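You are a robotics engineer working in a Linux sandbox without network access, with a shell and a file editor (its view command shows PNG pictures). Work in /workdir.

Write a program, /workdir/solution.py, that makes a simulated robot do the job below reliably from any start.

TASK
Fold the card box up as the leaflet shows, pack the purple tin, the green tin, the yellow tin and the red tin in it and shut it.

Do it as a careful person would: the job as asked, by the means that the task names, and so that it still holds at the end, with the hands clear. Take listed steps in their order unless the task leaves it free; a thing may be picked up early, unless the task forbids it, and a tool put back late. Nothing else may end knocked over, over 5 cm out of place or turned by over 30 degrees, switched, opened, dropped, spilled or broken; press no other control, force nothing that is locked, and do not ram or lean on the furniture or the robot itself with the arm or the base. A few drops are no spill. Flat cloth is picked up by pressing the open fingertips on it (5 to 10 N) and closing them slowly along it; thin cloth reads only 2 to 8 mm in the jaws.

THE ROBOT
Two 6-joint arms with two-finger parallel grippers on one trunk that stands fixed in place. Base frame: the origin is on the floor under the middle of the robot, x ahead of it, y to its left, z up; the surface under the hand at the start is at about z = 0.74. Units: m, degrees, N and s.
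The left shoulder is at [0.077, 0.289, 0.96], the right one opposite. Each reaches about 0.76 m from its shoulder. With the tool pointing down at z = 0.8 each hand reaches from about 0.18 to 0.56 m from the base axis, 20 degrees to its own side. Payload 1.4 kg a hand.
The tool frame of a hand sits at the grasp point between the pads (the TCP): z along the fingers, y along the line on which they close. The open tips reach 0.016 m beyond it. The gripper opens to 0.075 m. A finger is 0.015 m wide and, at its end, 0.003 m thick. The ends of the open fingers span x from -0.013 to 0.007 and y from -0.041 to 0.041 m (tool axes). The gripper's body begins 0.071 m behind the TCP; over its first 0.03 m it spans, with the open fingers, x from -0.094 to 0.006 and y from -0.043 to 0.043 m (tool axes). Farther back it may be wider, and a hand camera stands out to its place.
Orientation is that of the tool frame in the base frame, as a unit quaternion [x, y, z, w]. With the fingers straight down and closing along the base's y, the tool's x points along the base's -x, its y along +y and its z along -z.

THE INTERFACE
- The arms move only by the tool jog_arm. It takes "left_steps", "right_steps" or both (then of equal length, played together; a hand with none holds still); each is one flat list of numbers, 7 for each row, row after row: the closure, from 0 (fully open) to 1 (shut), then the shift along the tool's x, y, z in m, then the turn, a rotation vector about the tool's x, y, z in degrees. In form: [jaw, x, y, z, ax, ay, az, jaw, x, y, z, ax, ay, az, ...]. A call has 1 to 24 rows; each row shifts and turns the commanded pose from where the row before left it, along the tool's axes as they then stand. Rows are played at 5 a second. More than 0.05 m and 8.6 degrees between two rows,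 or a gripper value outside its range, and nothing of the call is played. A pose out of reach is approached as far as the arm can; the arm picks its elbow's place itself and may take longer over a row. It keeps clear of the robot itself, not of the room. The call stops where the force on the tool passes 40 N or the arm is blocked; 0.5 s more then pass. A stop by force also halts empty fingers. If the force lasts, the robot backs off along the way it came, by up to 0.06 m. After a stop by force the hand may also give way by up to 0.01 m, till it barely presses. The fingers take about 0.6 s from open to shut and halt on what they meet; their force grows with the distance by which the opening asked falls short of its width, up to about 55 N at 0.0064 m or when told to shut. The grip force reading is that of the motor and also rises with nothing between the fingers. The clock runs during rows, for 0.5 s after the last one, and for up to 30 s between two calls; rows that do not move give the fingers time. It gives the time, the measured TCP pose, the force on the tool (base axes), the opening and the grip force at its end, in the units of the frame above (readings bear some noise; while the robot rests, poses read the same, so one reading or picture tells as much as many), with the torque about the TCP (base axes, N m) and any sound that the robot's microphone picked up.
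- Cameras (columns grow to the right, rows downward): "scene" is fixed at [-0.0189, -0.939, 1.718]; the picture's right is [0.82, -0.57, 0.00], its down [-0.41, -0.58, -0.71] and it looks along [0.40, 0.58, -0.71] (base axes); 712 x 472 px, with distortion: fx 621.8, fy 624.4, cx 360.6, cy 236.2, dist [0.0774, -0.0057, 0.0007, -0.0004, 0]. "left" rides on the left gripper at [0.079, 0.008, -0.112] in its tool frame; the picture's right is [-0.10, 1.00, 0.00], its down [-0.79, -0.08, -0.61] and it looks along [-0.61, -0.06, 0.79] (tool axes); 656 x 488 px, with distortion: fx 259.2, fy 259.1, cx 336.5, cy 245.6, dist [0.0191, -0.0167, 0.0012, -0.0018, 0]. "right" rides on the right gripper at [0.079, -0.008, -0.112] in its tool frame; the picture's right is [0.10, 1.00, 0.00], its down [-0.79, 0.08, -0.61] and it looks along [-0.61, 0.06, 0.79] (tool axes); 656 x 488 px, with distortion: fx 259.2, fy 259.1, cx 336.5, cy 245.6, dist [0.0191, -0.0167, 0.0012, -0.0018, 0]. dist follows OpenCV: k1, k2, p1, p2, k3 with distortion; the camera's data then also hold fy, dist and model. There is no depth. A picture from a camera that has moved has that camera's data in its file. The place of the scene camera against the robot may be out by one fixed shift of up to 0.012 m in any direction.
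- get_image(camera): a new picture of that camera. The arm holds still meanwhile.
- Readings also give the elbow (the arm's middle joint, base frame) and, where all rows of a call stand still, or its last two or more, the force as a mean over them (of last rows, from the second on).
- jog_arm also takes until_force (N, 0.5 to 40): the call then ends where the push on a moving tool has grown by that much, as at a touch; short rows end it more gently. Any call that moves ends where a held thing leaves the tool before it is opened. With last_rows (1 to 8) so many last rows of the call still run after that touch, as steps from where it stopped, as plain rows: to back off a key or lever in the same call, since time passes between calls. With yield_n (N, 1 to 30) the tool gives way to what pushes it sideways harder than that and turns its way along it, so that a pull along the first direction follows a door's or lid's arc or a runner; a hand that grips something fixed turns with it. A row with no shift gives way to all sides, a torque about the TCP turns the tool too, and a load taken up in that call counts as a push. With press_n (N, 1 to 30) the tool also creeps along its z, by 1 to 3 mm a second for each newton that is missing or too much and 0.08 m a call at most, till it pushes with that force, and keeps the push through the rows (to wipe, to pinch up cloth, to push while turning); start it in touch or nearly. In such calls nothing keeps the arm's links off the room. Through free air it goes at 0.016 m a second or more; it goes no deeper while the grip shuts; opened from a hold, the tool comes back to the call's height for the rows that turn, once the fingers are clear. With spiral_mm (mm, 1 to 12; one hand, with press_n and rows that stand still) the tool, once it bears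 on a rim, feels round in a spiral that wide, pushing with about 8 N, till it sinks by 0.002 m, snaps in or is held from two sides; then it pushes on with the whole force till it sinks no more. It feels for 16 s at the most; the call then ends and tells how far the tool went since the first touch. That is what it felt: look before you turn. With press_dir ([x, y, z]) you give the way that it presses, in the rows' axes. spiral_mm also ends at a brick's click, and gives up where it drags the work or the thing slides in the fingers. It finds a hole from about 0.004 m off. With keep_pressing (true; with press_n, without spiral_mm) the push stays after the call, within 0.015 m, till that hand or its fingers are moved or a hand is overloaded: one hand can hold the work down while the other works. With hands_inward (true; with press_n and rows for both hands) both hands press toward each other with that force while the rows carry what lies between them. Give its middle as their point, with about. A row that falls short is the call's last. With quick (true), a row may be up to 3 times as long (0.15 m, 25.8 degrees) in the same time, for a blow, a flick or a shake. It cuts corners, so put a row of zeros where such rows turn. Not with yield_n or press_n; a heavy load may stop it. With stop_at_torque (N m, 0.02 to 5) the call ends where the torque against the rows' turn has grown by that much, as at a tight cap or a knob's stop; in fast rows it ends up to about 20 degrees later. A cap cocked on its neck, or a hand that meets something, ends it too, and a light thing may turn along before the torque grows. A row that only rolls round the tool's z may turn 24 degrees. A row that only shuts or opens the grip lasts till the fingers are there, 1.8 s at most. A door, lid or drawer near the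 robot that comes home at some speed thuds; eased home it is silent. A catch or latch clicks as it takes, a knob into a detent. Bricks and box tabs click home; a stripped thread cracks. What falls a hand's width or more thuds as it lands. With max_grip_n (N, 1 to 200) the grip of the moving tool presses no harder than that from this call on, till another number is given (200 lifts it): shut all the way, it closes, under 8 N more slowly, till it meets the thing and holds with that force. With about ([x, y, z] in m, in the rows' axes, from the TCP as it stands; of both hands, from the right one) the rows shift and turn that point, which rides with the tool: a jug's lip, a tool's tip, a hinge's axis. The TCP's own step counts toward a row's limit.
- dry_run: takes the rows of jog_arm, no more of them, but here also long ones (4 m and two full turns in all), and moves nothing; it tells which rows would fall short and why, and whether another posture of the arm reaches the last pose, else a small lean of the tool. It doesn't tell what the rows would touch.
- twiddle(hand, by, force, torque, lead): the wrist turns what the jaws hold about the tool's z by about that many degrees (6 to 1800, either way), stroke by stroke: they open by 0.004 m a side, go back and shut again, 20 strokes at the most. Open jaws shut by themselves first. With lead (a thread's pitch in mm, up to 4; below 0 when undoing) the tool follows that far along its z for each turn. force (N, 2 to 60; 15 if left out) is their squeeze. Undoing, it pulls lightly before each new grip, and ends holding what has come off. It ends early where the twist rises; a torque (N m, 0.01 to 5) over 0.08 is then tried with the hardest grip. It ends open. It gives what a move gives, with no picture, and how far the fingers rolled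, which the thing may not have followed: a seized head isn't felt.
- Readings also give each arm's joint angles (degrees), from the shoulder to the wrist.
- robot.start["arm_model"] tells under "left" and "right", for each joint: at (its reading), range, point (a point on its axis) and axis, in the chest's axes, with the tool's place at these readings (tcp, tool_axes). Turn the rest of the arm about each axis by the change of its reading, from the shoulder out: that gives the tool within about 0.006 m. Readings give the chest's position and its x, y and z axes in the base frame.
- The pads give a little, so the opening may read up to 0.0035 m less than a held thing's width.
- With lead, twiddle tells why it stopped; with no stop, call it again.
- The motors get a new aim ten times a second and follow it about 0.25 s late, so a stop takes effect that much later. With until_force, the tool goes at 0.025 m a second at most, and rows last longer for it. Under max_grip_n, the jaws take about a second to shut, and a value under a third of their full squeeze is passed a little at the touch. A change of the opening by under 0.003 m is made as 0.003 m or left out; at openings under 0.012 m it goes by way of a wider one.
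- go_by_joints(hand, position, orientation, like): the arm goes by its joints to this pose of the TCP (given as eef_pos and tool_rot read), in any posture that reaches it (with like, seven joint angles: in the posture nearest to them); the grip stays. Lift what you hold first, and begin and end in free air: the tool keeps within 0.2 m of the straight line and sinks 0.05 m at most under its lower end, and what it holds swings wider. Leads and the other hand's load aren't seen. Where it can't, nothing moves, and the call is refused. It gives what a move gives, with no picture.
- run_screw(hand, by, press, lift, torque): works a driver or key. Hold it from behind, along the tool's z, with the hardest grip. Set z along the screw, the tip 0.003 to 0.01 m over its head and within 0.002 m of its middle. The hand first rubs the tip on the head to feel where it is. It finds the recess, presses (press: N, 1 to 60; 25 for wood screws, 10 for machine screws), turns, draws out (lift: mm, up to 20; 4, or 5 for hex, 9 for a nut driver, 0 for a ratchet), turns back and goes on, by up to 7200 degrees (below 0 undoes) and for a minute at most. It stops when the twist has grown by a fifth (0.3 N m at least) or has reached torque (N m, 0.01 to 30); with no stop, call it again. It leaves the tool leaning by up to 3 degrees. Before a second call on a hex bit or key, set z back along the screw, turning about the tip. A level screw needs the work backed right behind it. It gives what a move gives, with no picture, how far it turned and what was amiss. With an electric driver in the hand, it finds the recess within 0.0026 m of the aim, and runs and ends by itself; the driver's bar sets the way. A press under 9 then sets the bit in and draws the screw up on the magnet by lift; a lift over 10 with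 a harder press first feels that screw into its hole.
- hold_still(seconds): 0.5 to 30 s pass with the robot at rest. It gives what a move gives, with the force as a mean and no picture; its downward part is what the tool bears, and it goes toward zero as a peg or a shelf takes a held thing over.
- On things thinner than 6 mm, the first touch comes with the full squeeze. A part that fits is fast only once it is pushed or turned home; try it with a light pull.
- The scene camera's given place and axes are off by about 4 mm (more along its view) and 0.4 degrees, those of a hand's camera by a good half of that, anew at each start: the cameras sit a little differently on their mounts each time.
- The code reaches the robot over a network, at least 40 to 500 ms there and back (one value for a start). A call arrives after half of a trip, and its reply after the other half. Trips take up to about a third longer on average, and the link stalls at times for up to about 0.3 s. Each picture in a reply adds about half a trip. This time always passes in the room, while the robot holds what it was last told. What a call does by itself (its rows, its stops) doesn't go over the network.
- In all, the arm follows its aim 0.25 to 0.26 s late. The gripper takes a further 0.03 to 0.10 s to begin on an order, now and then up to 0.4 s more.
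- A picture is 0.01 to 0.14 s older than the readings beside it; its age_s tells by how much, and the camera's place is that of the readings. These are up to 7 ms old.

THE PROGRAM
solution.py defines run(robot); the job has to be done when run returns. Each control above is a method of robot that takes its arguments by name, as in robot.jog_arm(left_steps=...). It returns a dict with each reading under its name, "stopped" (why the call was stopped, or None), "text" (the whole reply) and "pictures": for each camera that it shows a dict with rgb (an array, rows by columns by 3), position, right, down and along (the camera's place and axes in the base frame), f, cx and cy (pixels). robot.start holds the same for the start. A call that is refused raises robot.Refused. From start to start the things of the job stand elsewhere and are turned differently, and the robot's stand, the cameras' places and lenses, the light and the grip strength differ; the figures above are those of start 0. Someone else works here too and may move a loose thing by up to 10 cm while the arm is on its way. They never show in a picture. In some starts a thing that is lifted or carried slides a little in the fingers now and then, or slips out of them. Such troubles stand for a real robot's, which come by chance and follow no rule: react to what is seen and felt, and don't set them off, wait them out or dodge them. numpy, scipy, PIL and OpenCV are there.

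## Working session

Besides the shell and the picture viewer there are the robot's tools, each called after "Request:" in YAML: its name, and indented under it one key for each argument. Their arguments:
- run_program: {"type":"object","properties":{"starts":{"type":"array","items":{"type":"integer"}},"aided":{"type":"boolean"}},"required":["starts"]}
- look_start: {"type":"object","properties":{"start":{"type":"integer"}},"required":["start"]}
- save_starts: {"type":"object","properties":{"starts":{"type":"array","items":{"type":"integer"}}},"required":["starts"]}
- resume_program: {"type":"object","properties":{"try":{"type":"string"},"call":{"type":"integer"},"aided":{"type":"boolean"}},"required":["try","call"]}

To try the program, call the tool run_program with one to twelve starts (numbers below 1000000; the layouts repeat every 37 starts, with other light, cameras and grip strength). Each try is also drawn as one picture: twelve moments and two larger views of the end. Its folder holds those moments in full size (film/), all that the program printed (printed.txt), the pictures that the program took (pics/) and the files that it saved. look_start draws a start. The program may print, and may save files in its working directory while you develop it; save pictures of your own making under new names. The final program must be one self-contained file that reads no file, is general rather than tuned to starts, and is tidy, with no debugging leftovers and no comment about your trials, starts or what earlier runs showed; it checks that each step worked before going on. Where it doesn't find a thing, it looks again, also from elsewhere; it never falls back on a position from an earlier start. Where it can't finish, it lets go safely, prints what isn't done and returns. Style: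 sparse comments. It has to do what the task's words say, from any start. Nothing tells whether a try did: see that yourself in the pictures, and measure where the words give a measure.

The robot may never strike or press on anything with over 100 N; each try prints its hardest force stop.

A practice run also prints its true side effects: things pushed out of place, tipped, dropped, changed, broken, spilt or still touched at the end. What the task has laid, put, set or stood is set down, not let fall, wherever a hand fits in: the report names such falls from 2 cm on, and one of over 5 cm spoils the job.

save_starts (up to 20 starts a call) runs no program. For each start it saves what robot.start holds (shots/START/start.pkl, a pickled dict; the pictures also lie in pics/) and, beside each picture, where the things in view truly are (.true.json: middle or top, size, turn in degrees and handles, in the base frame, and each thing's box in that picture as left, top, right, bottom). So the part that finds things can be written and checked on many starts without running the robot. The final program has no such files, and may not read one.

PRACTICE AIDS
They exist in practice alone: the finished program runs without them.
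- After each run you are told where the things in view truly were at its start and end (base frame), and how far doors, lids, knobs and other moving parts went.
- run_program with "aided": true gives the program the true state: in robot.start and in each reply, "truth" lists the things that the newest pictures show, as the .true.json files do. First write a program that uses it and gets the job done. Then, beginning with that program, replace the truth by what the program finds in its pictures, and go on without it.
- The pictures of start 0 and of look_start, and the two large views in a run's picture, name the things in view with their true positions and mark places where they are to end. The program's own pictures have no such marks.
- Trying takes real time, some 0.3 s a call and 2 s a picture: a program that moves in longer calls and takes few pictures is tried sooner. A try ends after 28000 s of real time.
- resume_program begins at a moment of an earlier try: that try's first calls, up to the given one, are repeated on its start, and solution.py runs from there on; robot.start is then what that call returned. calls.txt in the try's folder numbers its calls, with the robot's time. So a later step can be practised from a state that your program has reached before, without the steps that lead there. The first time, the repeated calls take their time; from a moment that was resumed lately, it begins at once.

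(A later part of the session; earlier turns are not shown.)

```bash
cd /workdir && cat src/f_acts.py | head -270
```

```text
def toe(R):
    """The lowest point of the shut fingertips, in the tool's frame."""
    return np.stack(np.broadcast_arrays(-0.5 + 7.5 * np.clip(-R[..., 2, 0] / 0.09, -1, 1), 0, 16), -1)


def table_of(rows, stage):
    """The columns of a table, read between its rows."""
    return [np.interp(stage, np.arange(len(rows)), column) for column in np.transpose(rows)]


Task = namedtuple('Task', 'hand poses cost conditions')
HOLD_GAPE = 50.0
FLAT_PANELS = ('base', 'front', 'top', 'inner', 'back', 'lid')
ROLL = ('front', 'top', 'inner', 'near front ear', 'far front ear')
LATCHED = dict(zip(ROLL + ('near side', 'far side'), (90, 93, 87, 90, 90, 90, 90)))
# The front wall's three angles; then the tool's tilt, its opening, the fingertip's overlap and its push inward and up.
# The wall stays short of upright till the ears are pressed down, or it would wedge between the sides.
ROLLING = np.array([(0, 2, 8, 35, 0, 12, 0, -1), (0, 2, 8, 35, 0, 12, 2, -1), (1, 3, 20, 35, 0, 22, 4, -1), (15, 4, 28, 35, 0, 18, 2.5, 0),
                    (35, 4, 29, 35, 0, 14, 1.5, 0.7), (55, 5, 32, 35, 25, 11, 1.6, 0.5), (67, 7, 39, 34, 45, 10, 1.8, -0.5),
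                    (70, 12, 57, 31, 55, 10, 1.6, -3.2), (69, 19, 80, 25, 52, 12, 1, -4.7), (76, 27, 102, 17, 42, 14, 0, -5.5),
                    (84, 35, 115, 8, 29, 15, -1, -4), (90, 45, 120, 2, 17, 16, 0, -2), (90, 58, 118, 0, 15, 10, 0, 0)], float)
# The back wall's and the lid's angles; the fingertip's place along the lid, its distance from it and its push; the tool's tilt.
SHUTTING = np.array([(0, 0, 205, 42, 0, 38), (0, 0, 160, 34, 0, 38), (50, 3, 135, 12, 0.5, 38), (68, 6, 115, 2, 1, 38), (84, 10, 95, 1, 1.5, 38),
                     (90, 28, 80, 1, 2.5, 38), (90, 47, 72, 0, 3, 34), (90, 69, 70, 0, 3.5, 25), (90, 81, 70, 0, 11, 20), (90, 93, 70, 0, 11, 10)], float)


class Hands(Lookout):
    """The single folds and moves. Each is planned for the box as it now lies, yields, and is carried out when resumed."""

    def ground(self, name):
        """As the crease's frame, but on the underside of the card."""
        return self.box.crease(name) @ shift(z=-CARD / 2)

    def holds(self, hand, xs, ys, push, box=None):
        """Ways to press on the blank with both fingertips."""
        x, y, roll, tilt = grid(xs, ys, np.arange(-180, 180, 30), [-55, -45, -35, -25, -12, 0, 12, 25, 35, 45, 55])
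        R = self.box.pose @ shift(x, y, CARD) @ rz(roll) @ ry(tilt) @ DOWN
        conditions = dict(width=HOLD_GAPE, force=np.array([0, 0, -push]), point=toe(R), touch=FLAT_PANELS, box=box)
        return Task(hand, placed(R, toe(R)), abs(tilt) / 150 + 20 * ~self.on_table(R[..., :3, 3], 25), conditions)

    def pair(self, work, hold, what, lever=None):
        """The best way for one hand to work while the other holds."""
        scores = [self.rate(task.hand, task.poses, **task.conditions) for task in (work, hold)]
        a, b = shortlist(scores[0], work.cost, 240 // work.poses.shape[1]), shortlist(scores[1], hold.cost, 600)
        if len(a) == 0 or len(b) == 0:
            raise Unreachable(f'found no way for the {(hold if len(a) else work).hand} hand to {what}')
        gap = apart(*(self.bulk(task.hand, task.poses[rows], **rows_of(task.conditions, rows, len(task.poses))) for task, rows in ((work, a), (hold, b))))
        score = np.minimum(gap, np.minimum.outer(scores[0][a], scores[1][b]))
        cost = work.cost[a] + hold.cost[b].T + (lever(a, b) if lever else 0)
        i, j = np.unravel_index(np.argmax(merit(score, cost)), score.shape)
        self.planned(what, score[i, j], cost[i, j], 'work %.2f hold %.2f gap %.2f' % (scores[0][a[i]], scores[1][b[j]], gap[i, j]))  #d
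        if score[i, j] < 0.05:
            raise Unreachable(f'found no room for both hands to {what}')
        self.merits.append(merit(score, cost)[i, j])
        return a[i], hold.poses[b[j], 0]

    def approach(self, hand, pose, width):
        self.go(hand, pose, width)
        self.busy[hand] = 'works'
        return self.look(hand)

    def hold(self, hand, pose, push, side=np.zeros(3), height=25):
        arm, point = self.arms[hand], toe(pose)
        self.go(hand, shift(z=height) @ pose, HOLD_GAPE)
        self.land(hand, pose, point)
        self.busy[hand] = 'holds'
        pose = shift(*(apply(arm.pose, point) - apply(pose, point))) @ pose
        force = np.array([0, 0, -0.7 * push])
        for share in (0, 1):
            self.play(hand, [Step(pose, None, force + share * side, point)] * 3)
            force[2] -= np.clip(push + arm.force[2], -10, 10)
        print('  hold', hand, apply(inv(self.box.pose) @ arm.pose, point).round(), 'tilt %.0f' % np.degrees(np.arccos(-pose[2, 2])), arm.force.round())  #d

    def let_go(self, hand, rise=30):
        arm = self.arms[hand]
        self.busy.pop(hand, None)
        self.play(hand, [Step(arm.goal)] + [Step(T) for T in between(arm.goal, shift(z=rise) @ arm.goal)])

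    def pry(self, name, length, touch, spots, leans):
        """Starts a flat flap off the table: one fingertip presses behind the crease, the other pad turns the edge up."""
        G = self.ground(name)
        v, facing, cant, most = grid(spots, [-1, 1], [-25, -12, 0, 12, 25], leans)
        lean = np.linspace(0, 1, 3) * (most + 3) - 3
        R = G @ shift(length - 69, v, CARD) @ ry(-lean) @ rx(cant) @ rz(90 * facing) @ DOWN
        heel = toe(R[:, :1]) + facing[..., None] * [0, 40, 0]
        cost = abs(cant) / 60 + (max(leans) - most) / 30 + abs(v) / 500 + 20 * ~self.on_table((G @ shift(length, v))[..., :3, 3], 16)
        hand, i = self.choose(HANDS, placed(R, heel), GAPE, cost, 'start the ' + name, touch=touch, force=along(G, -np.array([0, 5, 5]), 0, -28), point=heel)
        arm, v, facing, cant, most, corner = self.arms[hand], v[i, 0], facing[i, 0], cant[i, 0], most[i, 0], heel[i, 0] * [1, 0, 1]
        yield
        self.park(OTHER[hand])
        print('  v', v, 'facing', facing, 'cant', cant, 'most', most)  #d

        def inner(width):
            return corner + [0, facing * (width / 2 + 2.5), 0]

        def at(u, z, lean, point):
            return placed(G @ shift(u, v, z) @ ry(-lean) @ rx(cant) @ rz(90 * facing) @ DOWN, point)

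        def bear(leans, width, gape, **options):
            self.play(hand, [Step(at(u, CARD, lean, inner(width)), gape, along(G, *force), inner(width)) for lean in leans], **options)

        outer = corner - [0, facing * GAPE / 2, 0]
        G = self.approach(hand, at(length + 8, 30, -3.5, outer), GAPE) @ G
        G = shift(z=self.land(hand, at(length + 8, 0, -3.5, outer), outer)) @ G
        u, v = apply(inv(G) @ arm.pose, inner(GAPE))[:2]
        force = np.array([0, 0, -20.0])
        for _ in range(2):
            bear([-2.8] * 3, GAPE, GAPE)
            force[2] -= np.clip(31 + arm.force[2], -10, 10)
        # Each new limit makes the jaws take up their slack.
        widths = []  #d
        for n, lean in enumerate((-2.8, -2.7, -2.5, -2.2, -1.8)):
            before = arm.width
            bear([lean] * 5, min(length - u, GAPE), 0, max_grip_n=11 + n % 2)
            widths.append(arm.width)  #d
            if before - 0.8 < arm.width < length - u:
                break
        for n, lean in enumerate(np.arange(2, most + 1, 5)):
            force[0] = -np.clip(lean + 1, 0, 5)
            force[2] -= 0.5 * np.clip(31 + arm.force[2], -6, 6)
            bear([lean - 3.3, lean - 1.6, lean, lean], arm.width, 0, max_grip_n=9.5 + n % 2 * 0.5)
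            widths.append(arm.width)  #d
            if arm.width < 35:
                break
        print('  u %.1f' % u, np.round(widths), self.state('scene'))  #d
        u, t = apply(inv(G) @ arm.pose, inner(arm.width))[0], np.linspace(0, 1, 9)[1:]
        easing = zip(lean * (1 - t) + 8 * t, np.interp(t, (0, 0.5), (arm.width, GAPE)), 0.7 * force * np.c_[(1 - t) ** 2, 0 * t, 1 - t * t])
        steps = [Step(at(u, CARD, lean, inner(width)), width, along(G, *push), inner(width)) for lean, width, push in easing]
        self.play(hand, steps + [Step(at(u, 30, 8, inner(GAPE)))] * 2, max_grip_n=200)

    def sweep(self, name, most):
        """The right hand sweeps a started flap over while the left one pins the panel that it hangs on."""
        hand, length, parent, G = 'right', LENGTHS[name], PANELS[name].parent, self.ground(name)
        rest, high, s = self.box.angles[name], 0.6 * length, np.sign(PANELS[name].hinge[0])

        def face(angle, r=length):
            return np.array([r * cos(angle) + 1.5 * sin(angle), 1.5 + r * sin(angle) - 1.5 * cos(angle)])

        # The fingertip's distance from the crease and its height; its push inward and down.
        low = np.clip(face(rest)[1] - 16, 2, high)
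        under = face(rest)[1] - low
        way = [(face(rest)[0] + 12, low, 0, 0)] + [(face(rest)[0] + 1, low, push, 0) for push in (1, 3, 4.5)]
        way += [(*(face(a) + [2, -under]), 5, 0) for a in np.arange(rest + 6, 75, 6) if face(a)[1] - under < high]
        way += [(u, high, 5, 0) for u in np.arange(way[-1][0] - 7, -0.05 * length, -7)]
        way += [(*face(a, min(0.74 * length, high / sin(a))), 5.5 * sin(a), -6 * cos(a)) for a in np.linspace(106, most, 2 + int((most - 106) / 10))]
        way = np.array(way)
        back = [(u, z, 0.4 * push, 0) for u, z, push, _ in way[:3:-1] if u < 8] + [(15, high + 3, 0, 0), (25, 45, 0, 0), (25, 70, 0, 0)]
        spots = s * np.array([-50, -30, -10]) if parent == 'base' else s * np.array([-25, -5, 15, 30]) if s else [-30, 0, 30]
        v, facing, lean, cant, wide = grid(spots, [-1, 1], [-15, -8, -3, 3, 10], [-35, -20, -10, 0, 10, 20, 35], [0, 1])
        R = ry(-lean) @ rx(cant) @ rz(90 * facing) @ DOWN

        def steps(rows, i=slice(None)):
            u, z, push, down = np.transpose(rows)
            gape = wide[i] * np.interp(u, (-30, 0, 35), (14, 35, GAPE))
            nose = toe(G @ R[i]) + (facing[i] * np.where(wide[i], -gape / 2, 3))[..., None] * [0, 1, 0]
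            return placed(G @ shift(u, v[i], z) @ R[i], nose), gape, along(G, -push, 0, -down), nose

        poses, gape, force, nose = steps(way[[0, 3, np.argmin(abs(way[:, 0] - 8)), -1]])
        conditions = dict(width=gape, force=force, point=nose, touch=family(name) + (parent,), box=self.box.but({name: np.array([rest, rest, 80, most])}))
        cost = (cant / 40) ** 2 + (lean + 15) / 60 - 0.15 * wide + 9 * wide * (low - GAPE * sin(lean) < 6)
        if parent == 'base':
            hold = self.holds(OTHER[hand], s * np.array([-30, -10, 10]), [-10, 15, 40, 60], 25)
        else:
            hold = self.holds(OTHER[hand], [-25, 0, 25], [-200, -180, -160], 25)
        spot = apply(inv(G) @ hold.poses[:, 0], TIP)
        i, pose = self.pair(Task(hand, poses, cost, conditions), hold, 'fold the ' + name, lambda a, b: abs(v[a] - spot[b, 1]) / 200 - spot[b, 0] / 400)
        yield
        print('  v', v[i], 'facing', facing[i], 'lean', lean[i], 'cant', cant[i], 'wide', wide[i])  #d
        G = self.approach(hand, shift(z=35) @ poses[i, 0], gape[i, 0]) @ G
        self.hold(OTHER[hand], pose, 25, along(G, 2, 0, 0))
        there, home = ([Step(*step) for step in zip(*steps(rows, i))] for rows in (way, back))
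        self.play(hand, [Step(shift(z=z) @ there[0].pose) for z in (16, 6)] + there[:5])
        self.follow(hand, there[5:] + there[-1:] * 2)
        print('  over', self.state('scene'))  #d
        self.play(hand, home)
        self.let_go(OTHER[hand])

    def fold_ear(self, name, most):
        """One finger sweeps the ear round while the other stays outside the side; the jaws then close on both."""
        side, front = PANELS[name].parent, 'front' in name
        hand, rest = 'left' if front else 'right', self.box.angles[name]
        box = self.box.but({side: max(self.box.angles[side], 85)})
        E = box.crease(name)
        inward = -np.sign(E[2, 1])
        H = E @ rx(90 * inward)
        angles = np.r_[rest - 24, rest - 12, np.linspace(rest, most, 17)]
        x = 42 * cos(angles) + 1.5 * sin(angles)
        y = 42 * sin(angles) - 1.5 * cos(angles) - np.interp(angles, (70, 100), (5, 0))
        gape = np.maximum(y + np.interp(angles, (118, 142), (25, 2.5)), 14)
        tilt, swing, cant = grid([30, 36, 42, 50], [-24, -12, 0, 12, 24], [-10, 0, 10])
        point = np.stack(np.broadcast_arrays(-8, -inward * gape / 2, 16), -1)
        poses = placed(H @ shift(x, inward * y, 0) @ rz(swing * np.interp(angles, (60, 130), (1, 0.3))) @ rx(cant) @ ori(180, tilt, 180), point)
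        push = np.interp(angles, (rest - 12, rest + 10, max(100, rest + 11), 140), (0, 0.8, 0.8, 0))
        force = along(H, -push * sin(angles), inward * push * cos(angles), 0)
        key = np.arange(0, len(angles), 3)
        conditions = dict(width=gape[key], force=force[key], point=point[key], touch=(name, side), box=box.but({name: np.maximum(angles[key], rest)}))
        cost = abs(tilt - 44) / 30 + abs(swing) / 60 + abs(cant) / 30
        hold = self.holds(OTHER[hand], [-30, 0, 30], [-30, -65, -112] if front else [20, 50], 20)
        i, pose = self.pair(Task(hand, poses[:, key], cost, conditions), hold, 'fold the ' + name)
        yield
        print('  tilt', tilt[i], 'swing', swing[i], 'cant', cant[i])  #d
        fix = self.approach(hand, shift(z=45) @ poses[i, 0], gape[0])
        steps = [Step(*step) for step in zip(fix @ poses[i], gape, force, point)]
        self.hold(OTHER[hand], pose, 20)
        self.play(hand, [Step(shift(z=20) @ steps[0].pose), steps[0]])
        self.follow(hand, steps + steps[-1:])
        print('  over', self.state(hand))  #d
        back = [step._replace(force=np.zeros(3)) for step, angle in zip(steps, angles) if angle > 70][::-1]
        self.play(hand, back + [Step(shift(z=z) @ back[-1].pose) for z in (0, 20, 45)])
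        self.let_go(OTHER[hand])

    def roll_front(self):
        """One finger rolls the front wall up and over the ears, then the other backs it from outside."""
        hand, G = 'left', self.ground('front')
        stage = np.arange(0.75, len(ROLLING) - 0.9, 0.25)
        *angles, tilt, gape, overlap, push, lift = table_of(ROLLING, stage)
        angles = [np.maximum(a, self.box.angles[name]) for name, a in zip(ROLL, angles)]
        edge = apply(inv(G) @ self.box.but(dict(zip(ROLL, angles))).panel('inner'), [0, 194.5, 0])
        heading = np.maximum(sum(angles), 102 - tilt)
        u = edge[:, 0] - overlap * cos(heading) + np.interp(heading, (150, 200), (3, 0)) + 12 * (stage < 1)
        z = np.maximum(edge[:, 2] - overlap * sin(heading), 0.5)
        low = z[0] < 12
        z[:2] = 0.5 if low else z[:2]
        v, facing, first, last = grid([-35, -15, 15, 35], [-1, 1], [-25, -12, 0, 12, 25], [-45, -34, -22, 0, 22, 34, 45])
        R = G @ shift(u, v, z) @ ry(tilt) @ rx(first + (last - first) * np.clip((stage - 10.5) / 1.5, 0, 1)) @ rz(90 * facing) @ DOWN
        point = (facing * gape / 2)[..., None] * [0, 1, 0] + TIP + (toe(R) - TIP) * (z < 15)[:, None]
        poses, force = placed(R, point), along(G, -push, 0, lift)
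        key = np.arange(1, len(stage), 4)
        box = self.box.but({name: a[key] for name, a in zip(ROLL, angles)})
        roll = Task(hand, poses[:, key], abs(first) / 60 + abs(last) / 250 + abs(v) / 250,
                    dict(width=gape[key], force=force[key], point=point[:, key], box=box, touch=ROLL + ('base',)))
        cost = roll.cost + np.clip(1 - self.rate(hand, roll.poses, **roll.conditions), 0, None)[:, None] * 2
        i, press = self.pair(Task(hand, poses[:, -1:], cost, dict(width=15, touch=ROLL + ('base',))), self.ridge(), 'press the tabs home')
        same = (v == v[i]) & (facing == facing[i]) & (last == last[i])
        i, pose = self.pair(roll._replace(cost=roll.cost + 99 * ~same), self.holds('right', [-20, 0, 20], [-65, -50, -35], 25), 'fold the front wall')
        yield
        print('  v', v[i], 'facing', facing[i], 'cant', first[i], last[i])  #d
        before = self.box.pose
        poses = self.approach(hand, shift(z=30) @ poses[i, 0], 0) @ poses[i]
        self.hold('right', pose, 25)
        if low:
            poses = shift(z=self.land(hand, poses[0], point[i, 0])) @ poses
        steps = [Step(*step) for step in zip(poses, gape, force, point[i])]
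        self.follow(hand, steps)
        self.play(hand, [steps[-1]._replace(width=0)] * 5, max_grip_n=14)
        print('  rolled w %.1f' % self.arms[hand].width, self.state('right'))  #d
        if not 4 < self.arms[hand].width < 20:
            raise Trouble('the front wall is not between the fingers')
        loose, self.heard = self.box.angles, ''
        self.box.angles = loose | LATCHED | dict(top=60, inner=120)
        try:
            self.let_go('right')
            self.latch(self.box.pose @ inv(before) @ press)
        finally:
            self.box.angles = loose | (LATCHED if 'click' in self.heard else dict(front=45, top=30, inner=60))

    def ridge(self):
        """Ways to press on the front wall's top."""
        v, facing, swing, tilt, cant = grid([-55, -40, -25, 25, 40, 55], [-1, 1], [-40, -20, 0, 20, 40], [-25, -12, 0], np.arange(-45, 46, 15))
        R = self.ground('front') @ shift(-5, v, np.array([58, 85])) @ ry(tilt) @ rx(cant) @ rz(90 + 90 * facing + swing) @ DOWN
        conditions = dict(width=0, force=np.array([(0, 0, -34), (0, 0, 0)]), touch=ROLL, box=self.box.but(dict(front=90, top=60, inner=120)))
        return Task('right', placed(R, TIP), abs(tilt) / 80 + abs(cant) / 250 + abs(swing) / 150 + abs(v) / 400, conditions)

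    def latch(self, pose):
        """The right hand presses on the wall's top while the left one, which pinches it, draws the tabs down into their slots."""
        left, right = self.arms['left'], self.arms['right']
        pose = self.approach('right', shift(z=25) @ pose, 0) @ pose
        self.land('right', pose)
```

```bash
cd /workdir && cat src/f_acts.py | tail -n +271
```

```text
        pose, force = shift(*(apply(right.pose, TIP) - apply(pose, TIP))) @ pose, np.array([0, 0, -15.0])
        pinch = left.goal
        for push in (25, 30, 33, 33):
            self.play('right', [Step(pose, 0, force)] * 3)
            force[2] -= 0.8 * np.clip(push + right.force[2], -10, 10)
        print('  pressed', apply(inv(self.ground('front')) @ right.pose, TIP).round(1), right.force.round(), self.state('right'))  #d
        for depth, pull in ((3, 8), (6, 14), (9, 18), (12, 22)):
            if self.heard.count('click') < 2:
                self.play('left', [Step(shift(z=-depth) @ pinch, 0, np.array([0, 0, -pull]))] * 3)
                print('  down', depth, 'w %.1f' % left.width, left.force.round(), right.force.round(), self.heard)  #d
        if self.heard.count('click') < 2:
            self.play('left', [Step(shift(z=-8) @ pinch, 18)] * 4)
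            for grip in (4, 7, 10):
                self.play('left', [Step(left.goal, 0)] * 7, max_grip_n=grip)
                print('  light', grip, 'w %.1f' % left.width, right.force.round(), self.heard, self.state('right'))  #d
        self.play('left', [Step(left.pose)] * 2)
        self.let_go('right')
        self.play('left', [Step(left.goal, 30)] * 4, max_grip_n=200)
        self.let_go('left', 60)

    def tipped(self, angle):
        G = self.box.crease('back')
        return Box(G @ ry(angle) @ inv(G) @ self.box.pose, self.box.angles | {'back': angle})

    def fold_back(self):
        """The right hand pins the lid while a left fingertip tips the tray up onto its back wall."""
        hand, arm, flat = 'left', self.arms['left'], self.box.but({'back': 0})
        angles = np.r_[0, 0, 0, np.linspace(0, 93, 21)]
        off, push = np.r_[14, 6, 0, np.zeros(21)], np.r_[0, 0, 2, np.full(21, 4.0)]
        trays = self.tipped(angles).pose
        v, roll, first, last, cant = grid([-30, 0, 30], [-180, -135, -90, -45, 0], [25, 35, 45], [0, 20, 40], [-30, -15, 0, 15, 30])
        R = self.box.pose @ rx(-(first + (last - first) * angles / 90)) @ ry(cant) @ rz(roll) @ DOWN
        R[..., :3, 3] = (trays @ shift(v, WALL + 5 + off, 36))[..., :3, 3]
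        poses, force = placed(R, TIP), along(trays, 0, -push, 0)
        key = [0, 3, 8, 13, 18, 23]
        work = Task(hand, poses[:, key], abs(cant) / 100 + abs(v) / 200 + abs(first - 45) / 100 + abs(last - 20) / 200 + abs(roll + 90) / 400,
                    dict(width=0, force=force[key], box=self.tipped(angles[key]), touch=ROLL))
        i, pose = self.pair(work, self.holds('right', [-20, 0, 20], [-235, -210, -185], 20, self.tipped(90)), 'fold the back wall')
        yield
        print('  v', v[i], 'roll', roll[i], 'tilt', first[i], last[i], 'cant', cant[i])  #d
        poses = self.approach(hand, shift(z=35) @ poses[i, 0], 0) @ poses[i]
        steps = [Step(T, 0, f) for T, f in zip(poses, force)]
        self.hold('right', pose, 20, height=25 + 140 * sin(self.box.angles['back']))
        self.move(hand, poses[0])
        self.follow(hand, steps)
        print('  over', self.state('scene'))  #d
        self.play(hand, [step._replace(force=step.force * k / 12) for k, step in list(enumerate(steps[11:]))[::-1]])
        self.move(hand, shift(*along(trays[11], 0, 25, 0)) @ poses[11])
        self.let_go('right', 130)
        over = shift(*along(trays, 0, -8, 26).T) @ poses
        self.move(hand, shift(z=40) @ arm.goal)
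        self.move(hand, over[14])
        self.play(hand, [Step(T) for T in over[14:2:-1]])
        self.let_go(hand, 40)

    def press_flat(self):
        """Lays the lid down again for its flaps to be folded."""
        lid = self.holds('right', [-20, 0, 20], [-235, -210, -185], 8, self.box.but({'back': 0}))
        i, pose = self.pair(lid, self.holds('left', [-30, 0, 30], [20, 50], 15), 'lay the lid flat')
        yield
        self.hold('left', pose, 15)
        self.hold('right', lid.poses[i, 0], 8, height=25 + 160 * np.tan(np.radians(self.box.angles['back'])))
        self.let_go('right', 60)
        self.let_go('left', 60)

    def carry(self, wall, B):
        """Slides the box to the pose B by a wall that stands."""
        boxes = Box(np.array([self.box.pose, B]), self.box.angles)
        G = boxes.crease(wall) @ ry(90 - self.box.angles[wall]) @ shift(-3.3 * (wall == 'front'))
        v, facing, cant = grid([-45, -20, 0, 20, 45], [-1, 1], np.arange(-45, 46, 7.5))
        poses = placed(G @ shift(0, v, 28) @ rx(cant) @ rz(90 * facing) @ DOWN, TIP)
        hand, i = self.choose(HANDS, poses, 25, abs(cant) / 100 + abs(v) / 150, 'slide the box', box=boxes, touch=family(wall) + ROLL[3:])
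        poses = poses[i]
        yield
        self.park(OTHER[hand])
        poses[0] = self.approach(hand, shift(z=45) @ poses[0], 40) @ poses[0]
        self.move(hand, poses[0], pace=15)
        self.play(hand, [Step(poses[0], 0)] * 6, max_grip_n=20)
        self.move(hand, poses[1], pace=10, rest=2)
        self.tins.update({colour: apply(B @ inv(self.box.pose), place) for colour, place in self.tins.items() if self.packed(colour)})
        self.box.pose = B
        self.play(hand, [Step(poses[1], 35)] * 4, max_grip_n=200)
        self.let_go(hand, 45)

    def spot(self, hand, colour, place):
        """Where the tin is in the hand's own reckoning, if it is near that place."""
        view = self.picture(hand)
        pose, score = locate([view], tin_shape(colour), shift(*place), (20, 20, 0), (4, 2))
        self.record('tin', hand, view, (colour, pose, score))  #d
        if score < 0.15:
            raise Trouble(f'the {colour} tin is not where it should be')
        return pose[:3, 3]

    def pack(self, colour, x, y):
        """Sets a tin down in the tray."""
        place = self.tins.pop(colour)
        ends = np.array([shift(*place) @ rz(yaw_of(self.box.pose)), self.box.pose @ shift(x, y, CARD)])
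        roll, tilt, spin = grid(np.arange(-180, 180, 15), [-36, -24, -12, 0, 12, 24, 36], np.arange(-90, 91, 30))
        poses = ends @ placed(rz(roll + spin * np.array([1, 0])) @ shift(z=9) @ ry(tilt) @ DOWN, TIP)
        cost, gapes = abs(tilt) / 80 + abs(spin) / 400, np.array([GAPE, 62])
        try:
            hand, i = self.choose(HANDS, poses, gapes, cost, f'pack the {colour} tin')
        finally:
            self.tins[colour] = place
        arm, (start, end) = self.arms[hand], poses[i]
        yield
        self.park(OTHER[hand])
        print('  roll', roll[i], 'tilt', tilt[i], 'spin', spin[i])  #d
        self.go(hand, shift(z=55) @ start, GAPE)
        start = shift(*(self.spot(hand, colour, place) - place)) @ start
        del self.tins[colour]
        self.move(hand, start, pace=10, rest=3)
        self.play(hand, [Step(start, 0)] * 7, max_grip_n=25)
        if abs(arm.width - 2 * TIN_RADIUS) > 4:
            raise Trouble(f'missed the {colour} tin')
        self.laden.add(hand)
        try:
            self.move(hand, shift(z=70) @ start, pace=15)
            self.go(hand, shift(z=67) @ end)
            print('  held w %.1f' % arm.width, self.state(hand))  #d
            if arm.width < 2 * TIN_RADIUS - 6:
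                raise Trouble(f'the {colour} tin slipped')
            self.land(hand, end)
        except Trouble:
            if arm.width > 2 * TIN_RADIUS - 6:
                self.move(hand, shift(z=70) @ arm.goal, pace=15)
                self.go(hand, shift(z=70) @ start)
                self.land(hand, start)
            raise
        finally:
            self.laden.discard(hand)
        self.play(hand, [Step(arm.goal, 62)] * 4, max_grip_n=200)
        self.move(hand, shift(z=70) @ end, pace=15, rest=2)
        self.tins[colour] = self.spot(hand, colour, ends[1, :3, 3])

    def shut(self):
        """A right fingertip sweeps the lid over and holds it ajar while a left finger pushes the tuck flap in behind the front wall."""
        stage = np.arange(0, len(SHUTTING) - 0.9, 0.25)
        back, lid, r, off, push, tilt = table_of(np.maximum(SHUTTING, [self.box.angles['back'], self.box.angles['lid'], 0, 0, 0, 0]), stage)
        box = self.box.but(dict(back=back, lid=lid))
        F = box.panel('lid')
        v, roll, most, cant = grid([-20, 0, 20], [0, 90, 180], [26, 32, 38], [-24, -12, 0, 12, 24])
        R = self.box.pose @ rx(np.minimum(tilt, most)) @ ry(cant) @ rz(roll) @ DOWN
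        R[..., :3, 3] = (F @ shift(v, -137.7 - r, -off - 2 * (stage < 6)))[..., :3, 3]
        poses, force = placed(R, TIP), along(F, 0, 0, push)
        key = np.arange(0, len(stage), 4)
        work = Task('right', poses[:, key], abs(cant) / 100 + abs(v) / 200 + (38 - most) / 60,
                    dict(width=0, force=force[key], box=box.pick((slice(None), key)), touch=('lid', 'tuck')))
        # The left fingertip first backs the front wall and then pushes: its place, the tool's tilt, its force inward and up.
        y, z, tip, shove, lift = np.transpose([(89, 42, 45, 0.5, 0), (114, 59, 15, 0, 0), (109, 59, 15, 0.5, 0), (104, 59, 15, 1.5, 0.5),
                                               (99, 59, 15, 2.5, 1), (94, 59, 15, 3.2, 1.3), (89, 59, 15, 3.8, 1.5), (84, 59, 16, 4.3, 1.7),
                                               (79, 59, 17, 4.8, 2), (75, 59, 18, 5, 2)])
        u, facing, lean = grid([-20, 0, 20], [0, 180], [-24, -12, 0, 12, 24])
        R = self.box.pose @ shift(u, y, z) @ rx(-tip) @ ry(lean) @ rz(facing) @ DOWN
        tucks, shove, key = placed(R, toe(R)), along(self.box.pose, 0, -shove, lift), [0, 1, 5, 9]
        ajar = self.box.but(dict(back=90, lid=69, tuck=np.array([60, 60, 75, 100])))
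        conditions = dict(width=0, force=shove[key], box=ajar, touch=ROLL + ('lid', 'tuck'))
        i, pose = self.pair(work, Task('left', tucks[:, key], abs(u) / 100 + abs(lean) / 60, conditions), 'shut the lid')
        j = np.argmin(abs(tucks[:, 0] - pose).sum((1, 2)))
        yield
        print('  v', v[i], 'roll', roll[i], 'tilt', most[i], 'cant', cant[i], 'L', u[j], facing[j], lean[j])  #d
        poses = self.approach('right', shift(z=30) @ poses[i, 0], 0) @ poses[i]
        away = shift(*along(self.box.pose, 0, 25, 0))
        tucks = self.approach('left', shift(z=25) @ away @ pose, 0) @ tucks[j]
        self.move('left', away @ tucks[0])
        self.move('left', tucks[0], force=shove[0], pace=6)
        loose = self.box.angles
        try:
            self.follow('right', [Step(T, 0, f) for T, f in zip(poses[:29], force)])
            print('  swept', self.tips(), self.state('left'))  #d
            slid = apply(self.arms['left'].pose, TIP) - apply(tucks[0], TIP)
            slid = shift(*along(self.box.pose, 0, slid @ self.box.pose[:3, 1] - 1, 0))
            self.box = Box(slid @ self.box.pose, loose | dict(back=90, lid=69))
            steps, tucks = ([Step(slid @ T, 0, f) for T, f in zip(*way)] for way in ((poses, force), (tucks, shove)))
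            self.follow('right', steps[28:29] * 4)
            self.move('left', away @ tucks[0].pose)
            self.move('left', tucks[1].pose, rest=2)
            print('  ready', self.tips(), self.state('left'))  #d
            bias = np.zeros(3)
            for k in (2, 4, 6, 8):
                self.play('right', [steps[28]._replace(force=steps[28].force * (1 + k / 6))] * 2)
                bias = self.follow('left', tucks[k:k + 2], bias)
                print('  push', k, self.tips(), self.state('left'))  #d
            self.follow('left', tucks[-1:] * 6, bias)
            print('  pushed', self.tips(), self.state('left'))  #d
            self.follow('right', steps[29:33] + steps[32:33] * 2)
            print('  down', self.tips(), self.state('left'))  #d
            self.play('left', [step._replace(force=np.zeros(3)) for step in tucks[-3:0:-2]])
            print('  off', self.tips(), self.state('left'))  #d
            self.follow('right', steps[33:] + steps[-1:] * 2)
            print('  home', self.tips(), self.state('left'))  #d
            self.let_go('right', 100)
        except Trouble:
            self.box.angles = loose | dict(back=30, lid=35)
            raise
```

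```bash
cd /workdir && cat src/d_rig.py
```

```text
# Spread of what is calibrated: joint offsets, the camera's mount, the arm's foot.
CAL_SPREAD = np.r_[[3.5] * 6, [1.5] * 3, [0.23] * 3, [4] * 3, [0.57] * 3]
Step = namedtuple('Step', 'pose width force point', defaults=(None, np.zeros(3), TIP))


class Arm:
    """One arm's readings, and the model that turns them into true poses."""

    def __init__(self, hand, reply):
        self.hand, self.cal = hand, np.zeros(18)
        self.sag, self.way = np.zeros(6), np.zeros(6)
        self.read(reply)
        self.resync()
        self.gape, self.astray = GAPE, False
        self.lens = reply['pictures'][hand]
        self.mount = inv(self.command) @ camera_pose(self.lens)

    def read(self, reply):
        self.q = ik(self.hand, tool_pose(reply, self.hand))[0]
        self.force = -np.array(reply.get(self.hand + '_mean force', reply[self.hand + '_wrist_force']))
        self.width, self.posture = reply[self.hand + '_grip_width'] * 1000, reply[self.hand + '_joint angles']
        self.squeeze = reply[self.hand + '_gripper_force']  #d

    def resync(self):
        self.command, self.aim = fk(self.hand, self.q), self.q - self.sag

    def foot(self, cal):
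        return shoulder(self.hand) @ twist(cal[12:]) @ inv(shoulder(self.hand))

    def true(self, q, cal=None):
        cal = self.cal if cal is None else cal
        return self.foot(cal) @ fk(self.hand, q + cal[:6])

    def camera(self, q, cal=None):
        cal = self.cal if cal is None else cal
        return self.true(q, cal) @ self.mount @ twist(cal[6:12])

    def solve(self, T):
        q, slack = ik(self.hand, inv(self.foot(self.cal)) @ T)
        return q - self.cal[:6], slack

    def balls(self, q, width):
        return apply(self.foot(self.cal), balls(self.hand, q + self.cal[:6], width))

    @property
    def strain(self):
        return ik(self.hand, self.command)[0] - self.sag - self.q

    @property
    def links(self):
        """Joint angles with the flex that lies beyond the encoders."""
        return self.q - FLEX * (self.strain - np.clip(self.strain, -STICTION, STICTION))

    @property
    def pose(self):
        return self.true(self.links)

    @property
    def goal(self):
        return self.true(self.aim)

    def loaded(self, q, force, point):
        """The joint command under which the arm stands at q and exerts the force."""
        return q + self.sag + (1 + FLEX) * (compliance(self.hand, q, point) @ np.asarray(force, float)[..., None])[..., 0]

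    def rows(self, step):
        q = self.solve(step.pose)[0]
        self.way = np.clip(self.way + (q - self.aim) / (0.5 * STICTION), -1, 1)
        self.aim, self.gape = q, self.gape if step.width is None else float(np.clip(step.width, 0, GAPE))
        target = fk(self.hand, self.loaded(q, step.force, step.point) + 0.7 * self.way * STICTION)
        change = untwist(inv(self.command) @ target)
        rows = []
        for left in range(1 + int(max(norm(change[:3]) / 45, norm(change[3:]) / 8.4)), 0, -1):
            change = untwist(inv(self.command) @ target) / left
            self.command = self.command @ twist(change)
            rows.append([1 - self.gape / GAPE, *change[:3] / 1000, *change[3:]])
        return rows


def between(A, B, pace=25.0, point=TIP):
    """Poses that take a point of the tool along a straight line from A to B."""
    change = untwist(inv(A @ shift(*point)) @ B @ shift(*point))
    count = 1 + int(max(norm(change[:3]) / pace, norm(change[3:]) / 7))
    return [A @ shift(*point) @ twist(change * (i + 1) / count) @ shift(*-point) for i in range(count)]


def reach(q):
    return np.minimum(np.minimum(q - LOWEST, HIGHEST - q).min(-1) / 8, (q[..., 2] - FORE_BEND - 12) / 10)


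def off_trunk(hand, q, width):
    return (distance(BOARD, balls(hand, q, width)) - RADII - 7).min(-1) / 12


def apart(ours, theirs):
    """The room between each of our ways and each of theirs."""
    radii = [np.resize(RADII[BULKY], bulk.shape[2]) for bulk in (ours, theirs)]
    gaps = [[(cdist(a[k], theirs[:, k].reshape(-1, 3)) - radii[0][:, None]).min(0).reshape(len(theirs), -1) for k in (0, 1)] for a in ours]
    return ((np.array(gaps) - radii[1]).min((1, 3)) - 6) / 20


def rows_of(conditions, rows, count):
    return {key: value[rows] if np.ndim(value) > 1 and len(value) == count else value for key, value in conditions.items()}


def merit(score, cost):
    return np.minimum(score, 1) + 0.2 * score - cost - 10 * (score < 0.1)


def shortlist(score, cost, count):
    order = np.argsort(-merit(score, np.ravel(cost)))
    return order[score[order] > 0.05][:count]


class Rig:
    """Both arms, what stands around them, and moves that keep clear of it."""

    def __init__(self, robot):
        self.robot = robot
        self.arms = {hand: Arm(hand, robot.start) for hand in HANDS}
        self.box, self.tins, self.fixtures = None, {}, dict(FIXTURES)
        self.heard, self.busy, self.laden, self.merits = '', {}, set(), []

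    def call(self, name, **args):
        reply = getattr(self.robot, name)(**args)
        if 'left_eef_pos' in reply:
            for arm in self.arms.values():
                arm.read(reply)
        self.heard += ''.join(line for line in reply.get('text', '').splitlines() if line.startswith('heard'))
        return reply

    def play(self, hand, steps, **options):
        """Card that slides out of the jaws stops a call, too, but does no harm."""
        arm = self.arms[hand]
        rows = [(i, row) for i, step in enumerate(steps) for row in arm.rows(step)]
        for first in range(0, len(rows), 24):
            reply = self.call('jog_arm', **{hand + '_steps': [x for _, row in rows[first:first + 24] for x in row]}, **options)
            if reply['stopped'] or 'out of reach' in reply['text']:
                print('STOP', hand, reply['stopped'] or [l for l in reply['text'].split('\n') if 'out of reach' in l][0])  #d
                self.stopped(hand, steps, rows, first, reply)  #d
                arm.resync()
                for each in self.arms.values():
                    each.astray = True
                slid = re.search(r'row (\d+).*left the tool', reply['stopped'] or '')
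                if slid and hand not in self.laden:
                    return self.play(hand, steps[rows[min(first + int(slid[1]), len(rows)) - 1][0]:], **options)
                raise Trouble(f'the {hand} arm was stopped')

    def move(self, hand, pose, width=None, force=np.zeros(3), point=TIP, pace=25.0, rest=1, **options):
        poses = between(self.arms[hand].goal, pose, pace, point)
        self.play(hand, [Step(T, width, force, point) for T in poses + [pose] * rest], **options)

    def rate(self, hand, poses, width, force=None, point=TIP, box=None, touch=()):
        """For each row of poses: 1 or more if all are in easy reach and well clear, below 0 if not possible."""
        arm = self.arms[hand]
        q, slack = arm.solve(poses)
        pushed = q if force is None else arm.loaded(q, force, point)
        score = np.minimum(np.minimum(reach(q), reach(pushed)), np.minimum(slack / 10, 1.5)).min(-1)
        live = score > 0
        if live.any():
            width = np.broadcast_to(width, slack.shape)[live]
            clear = self.clearance(arm.balls(q[live], width), (box or self.box).pick((live,)), touch)
            score[live] = np.minimum(score[live], np.minimum(clear, off_trunk(hand, pushed[live], width)).min(-1))
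        return score

    def clearance(self, centres, box, touch):
        need = np.minimum(0.2 * FROM_TIP, 20)
        solids = self.fixtures | {name: tin_solid(place) for name, place in self.tins.items()} | box.solids()
        score = np.full(centres.shape[:-2], 1.5)
        for name, solid in solids.items():
            gap = distance(solid, centres) - RADII
            if name in touch:
                gap = np.where(ON_FINGER, np.inf, gap / need)
            elif name == 'table':
                gap = np.where(FROM_TIP > 15, gap / need, np.inf)
            else:
                gap = gap / (need + 4)
            score = np.minimum(score, gap.min(-1))
        return score

    def bulk(self, hand, poses, width, force=None, point=TIP, **_):
        """For each row of poses, the arm's larger balls where they truly are and where the robot is told to put them."""
        arm = self.arms[hand]
        q = arm.solve(poses)[0]
        told = balls(hand, q if force is None else arm.loaded(q, force, point), width)
        return np.stack([arm.balls(q, width), told], 1)[..., BULKY, :].reshape(len(poses), 2, -1, 3)

    def room(self, hand, bulk):
        other = self.arms[OTHER[hand]]
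        told = balls(other.hand, ik(other.hand, other.command)[0], other.width)
        return apart(bulk, np.array([[other.balls(other.links, other.width), told]])[..., BULKY, :])[:, 0]

    def choose(self, hands, poses, width, cost, what, **conditions):
        """The best of these hands and its best row of poses."""
        scores = np.array([self.rate(hand, poses, width, **conditions) for hand in hands])
        merits = merit(scores, np.ravel(cost))
        best = np.unravel_index(np.argmax(merits), merits.shape)
        self.planned(what, scores[best], np.ravel(cost)[best[1]], hands[best[0]])  #d
        if scores[best] < 0.05:
            raise Unreachable('found no way to ' + what)
        self.merits.append(merits[best])
        return hands[best[0]], best[1]

    def go(self, hand, pose, width=None):
        """Goes through free air; the other hand makes way if it has to."""
        other, way = OTHER[hand], self.route(hand, pose, width)
        if other not in self.busy and (way is None or self.room(hand, self.bulk(hand, np.array([way]), GAPE))[0] < 2):
            self.park(other)
            way = self.route(hand, pose, width)
        self.travel(hand, way, width)

    def park(self, hand):
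        pose = shift(280, 330 * SIDE[hand], 960) @ DOWN
        if abs(untwist(inv(pose) @ self.arms[hand].goal)).max() > 15:
            self.travel(hand, self.route(hand, pose))

    def travel(self, hand, way, width=None):
        arm = self.arms[hand]
        if way is None:
            raise Trouble(f'found no way for the {hand} hand to move')
        self.play(hand, [Step(T, width) for T in way + way[-1:] * 2])
        if arm.astray or abs(arm.aim - arm.q).max() > 2:
            print('  astray', hand, arm.astray, (arm.aim - arm.q).round(1))  #d
            # Rows are relative, so after a stop the commanded pose is set anew.
            with suppress(self.robot.Refused):
                quaternion = Rotation.from_matrix(arm.command[:3, :3]).as_quat()
                self.call('go_by_joints', hand=hand, position=list(arm.command[:3, 3] / 1000), orientation=list(quaternion), like=list(arm.posture))
                self.play(hand, [Step(way[-1])] * 2)
                arm.astray = False
            print('  astray', hand, arm.astray, (arm.aim - arm.q).round(1))  #d
        arm.sag = np.clip(arm.sag + 0.5 * (arm.aim - arm.q), -0.8, 0.8)

    def route(self, hand, pose, width=None):
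        """The shortest clear way through raised, withdrawn and random poses, or None."""
        arm = self.arms[hand]
        width = max(arm.gape if width is None else width, arm.width)
        ends = np.array([arm.goal, pose])
        q = arm.solve(ends)[0]
        along_way, turned, x, y, z = np.random.default_rng(0).random((5, 70, 1))
        spots = arm.true(q[0] + (q[1] - q[0]) * np.clip(2 * turned[:, 0, None] - 0.5, 0, 1))
        spots[:, :3, 3] = ends[0, :3, 3] + (ends[1] - ends[0])[:3, 3] * along_way + np.c_[200 * x - 110, (260 * y - 40) * SIDE[hand], 170 * z]
        near = [shift(z=d) @ ends for d in (30, 70, 130)] + [ends @ shift(z=-d) for d in (30, 70)]
        nodes = np.vstack([q, arm.solve(np.concatenate(near + [spots]))[0]])

        def margins(q):
            true = arm.balls(q, width)
            room = self.room(hand, np.stack([true, balls(hand, q, width)], 1)[..., BULKY, :])
            return np.min([reach(q), self.clearance(true, self.box, ()), off_trunk(hand, q, width), room - 0.2], 0)

        def span(a, b):
            return norm((a - b) * [7, 7, 6, 3, 3, 2], axis=-1)

        scores = margins(nodes)
        wanted = np.minimum(scores[:2], 0.8) - 0.1
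        nodes = nodes[(scores > 0.5) | (np.arange(len(nodes)) < 2) | ((np.arange(len(nodes)) < 12) & (scores > wanted.min()))]
        cost, worst = span(nodes[:, None], nodes) + 40, {}
        for _ in range(80):
            before = dijkstra(cost, indices=1, return_predecessors=True)[1]
            path = [0]
            while path[-1] != 1:
                path.append(before[path[-1]])
            legs = [tuple(sorted(leg)) for leg in zip(path, path[1:])]
            if all(leg in worst for leg in legs):
                break
            for a, b in set(legs) - set(worst):
                q = np.linspace(nodes[a], nodes[b], 3 + int(span(nodes[a], nodes[b]) / 18))
                need = np.minimum(0.8, (wanted + span(q[:, None], nodes[:2]) / 150).min(1))
                lack = np.maximum(need - margins(q), 0)
                worst[a, b] = lack.max()
                cost[a, b] = cost[b, a] = cost[a, b] + 3000 * lack.max() ** 2 + 100 * lack.sum()
        lack = max(worst.get(leg, 9) for leg in legs)
        if lack > 0.2: print('  route', hand, 'lack %.2f' % lack, wanted.round(2))  #d
        if lack > 0.6:
            return None
        way = []
        for a, b in zip(nodes[path], nodes[path[1:]]):
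            way += list(arm.true(np.linspace(a, b, 1 + len(between(arm.true(a), arm.true(b), 35)))[1:]))
        return way

    def land(self, hand, pose, point=TIP):
        """Lowers the hand till it touches; tells how much higher than in the pose that was."""
        arm = self.arms[hand]
        self.move(hand, shift(z=7) @ pose, pace=7, rest=2)
        free = arm.force[2]
        for height in (3.5, 1.5, -0.5, -2.5, -5, -8, -12):
            self.move(hand, shift(z=height) @ pose, rest=2)
            if arm.force[2] < free - 3.5:
                print('  land', hand, height, 'F %.1f -> %.1f' % (free, arm.force[2]), (apply(arm.pose, point) - apply(pose, point)).round(1))  #d
                return apply(arm.pose, point)[2] - apply(pose, point)[2]
        raise Trouble(f'the {hand} hand felt nothing under it')

    def follow(self, hand, steps, bias=np.zeros(3)):
        """Plays the steps two at a time, pushing harder or less as the soft wrist lags or leads."""
        arm = self.arms[hand]
        for k in range(0, len(steps), 2):
            part = [step._replace(force=step.force + bias) for step in steps[k:k + 2]]
            self.play(hand, part + part[-1:])
            lag = apply(part[-1].pose, part[-1].point) - apply(arm.pose, part[-1].point)
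            bias = np.clip(bias + 0.15 * lag, -5, 5)
            self.trace(hand, k, part[-1], lag)  #d
            if norm(lag) > 20:
                raise Trouble(f'the {hand} hand is held up')
        return bias

    def withdraw(self):
        """Takes both hands off whatever they touch."""
        for hand in sorted(HANDS, key=lambda hand: self.busy.get(hand) == 'holds'):
            arm = self.arms[hand]
            self.busy.pop(hand, None)
            with suppress(Trouble):
                self.play(hand, [Step(arm.pose, arm.width + 12)] * 3, max_grip_n=200)
                ways = shift(0, np.array([0, 0, 0, 0, 15]) * SIDE[hand], np.array([40, 40, 20, 0, 25])) @ arm.pose @ shift(z=np.array([-20, 0, -30, -45, 0]))
                score = np.minimum(self.rate(hand, ways[:, None], arm.gape), self.room(hand, self.bulk(hand, ways[:, None], arm.gape)))
                self.move(hand, ways[np.argmax(np.minimum(score, 0.5))], pace=12)
```

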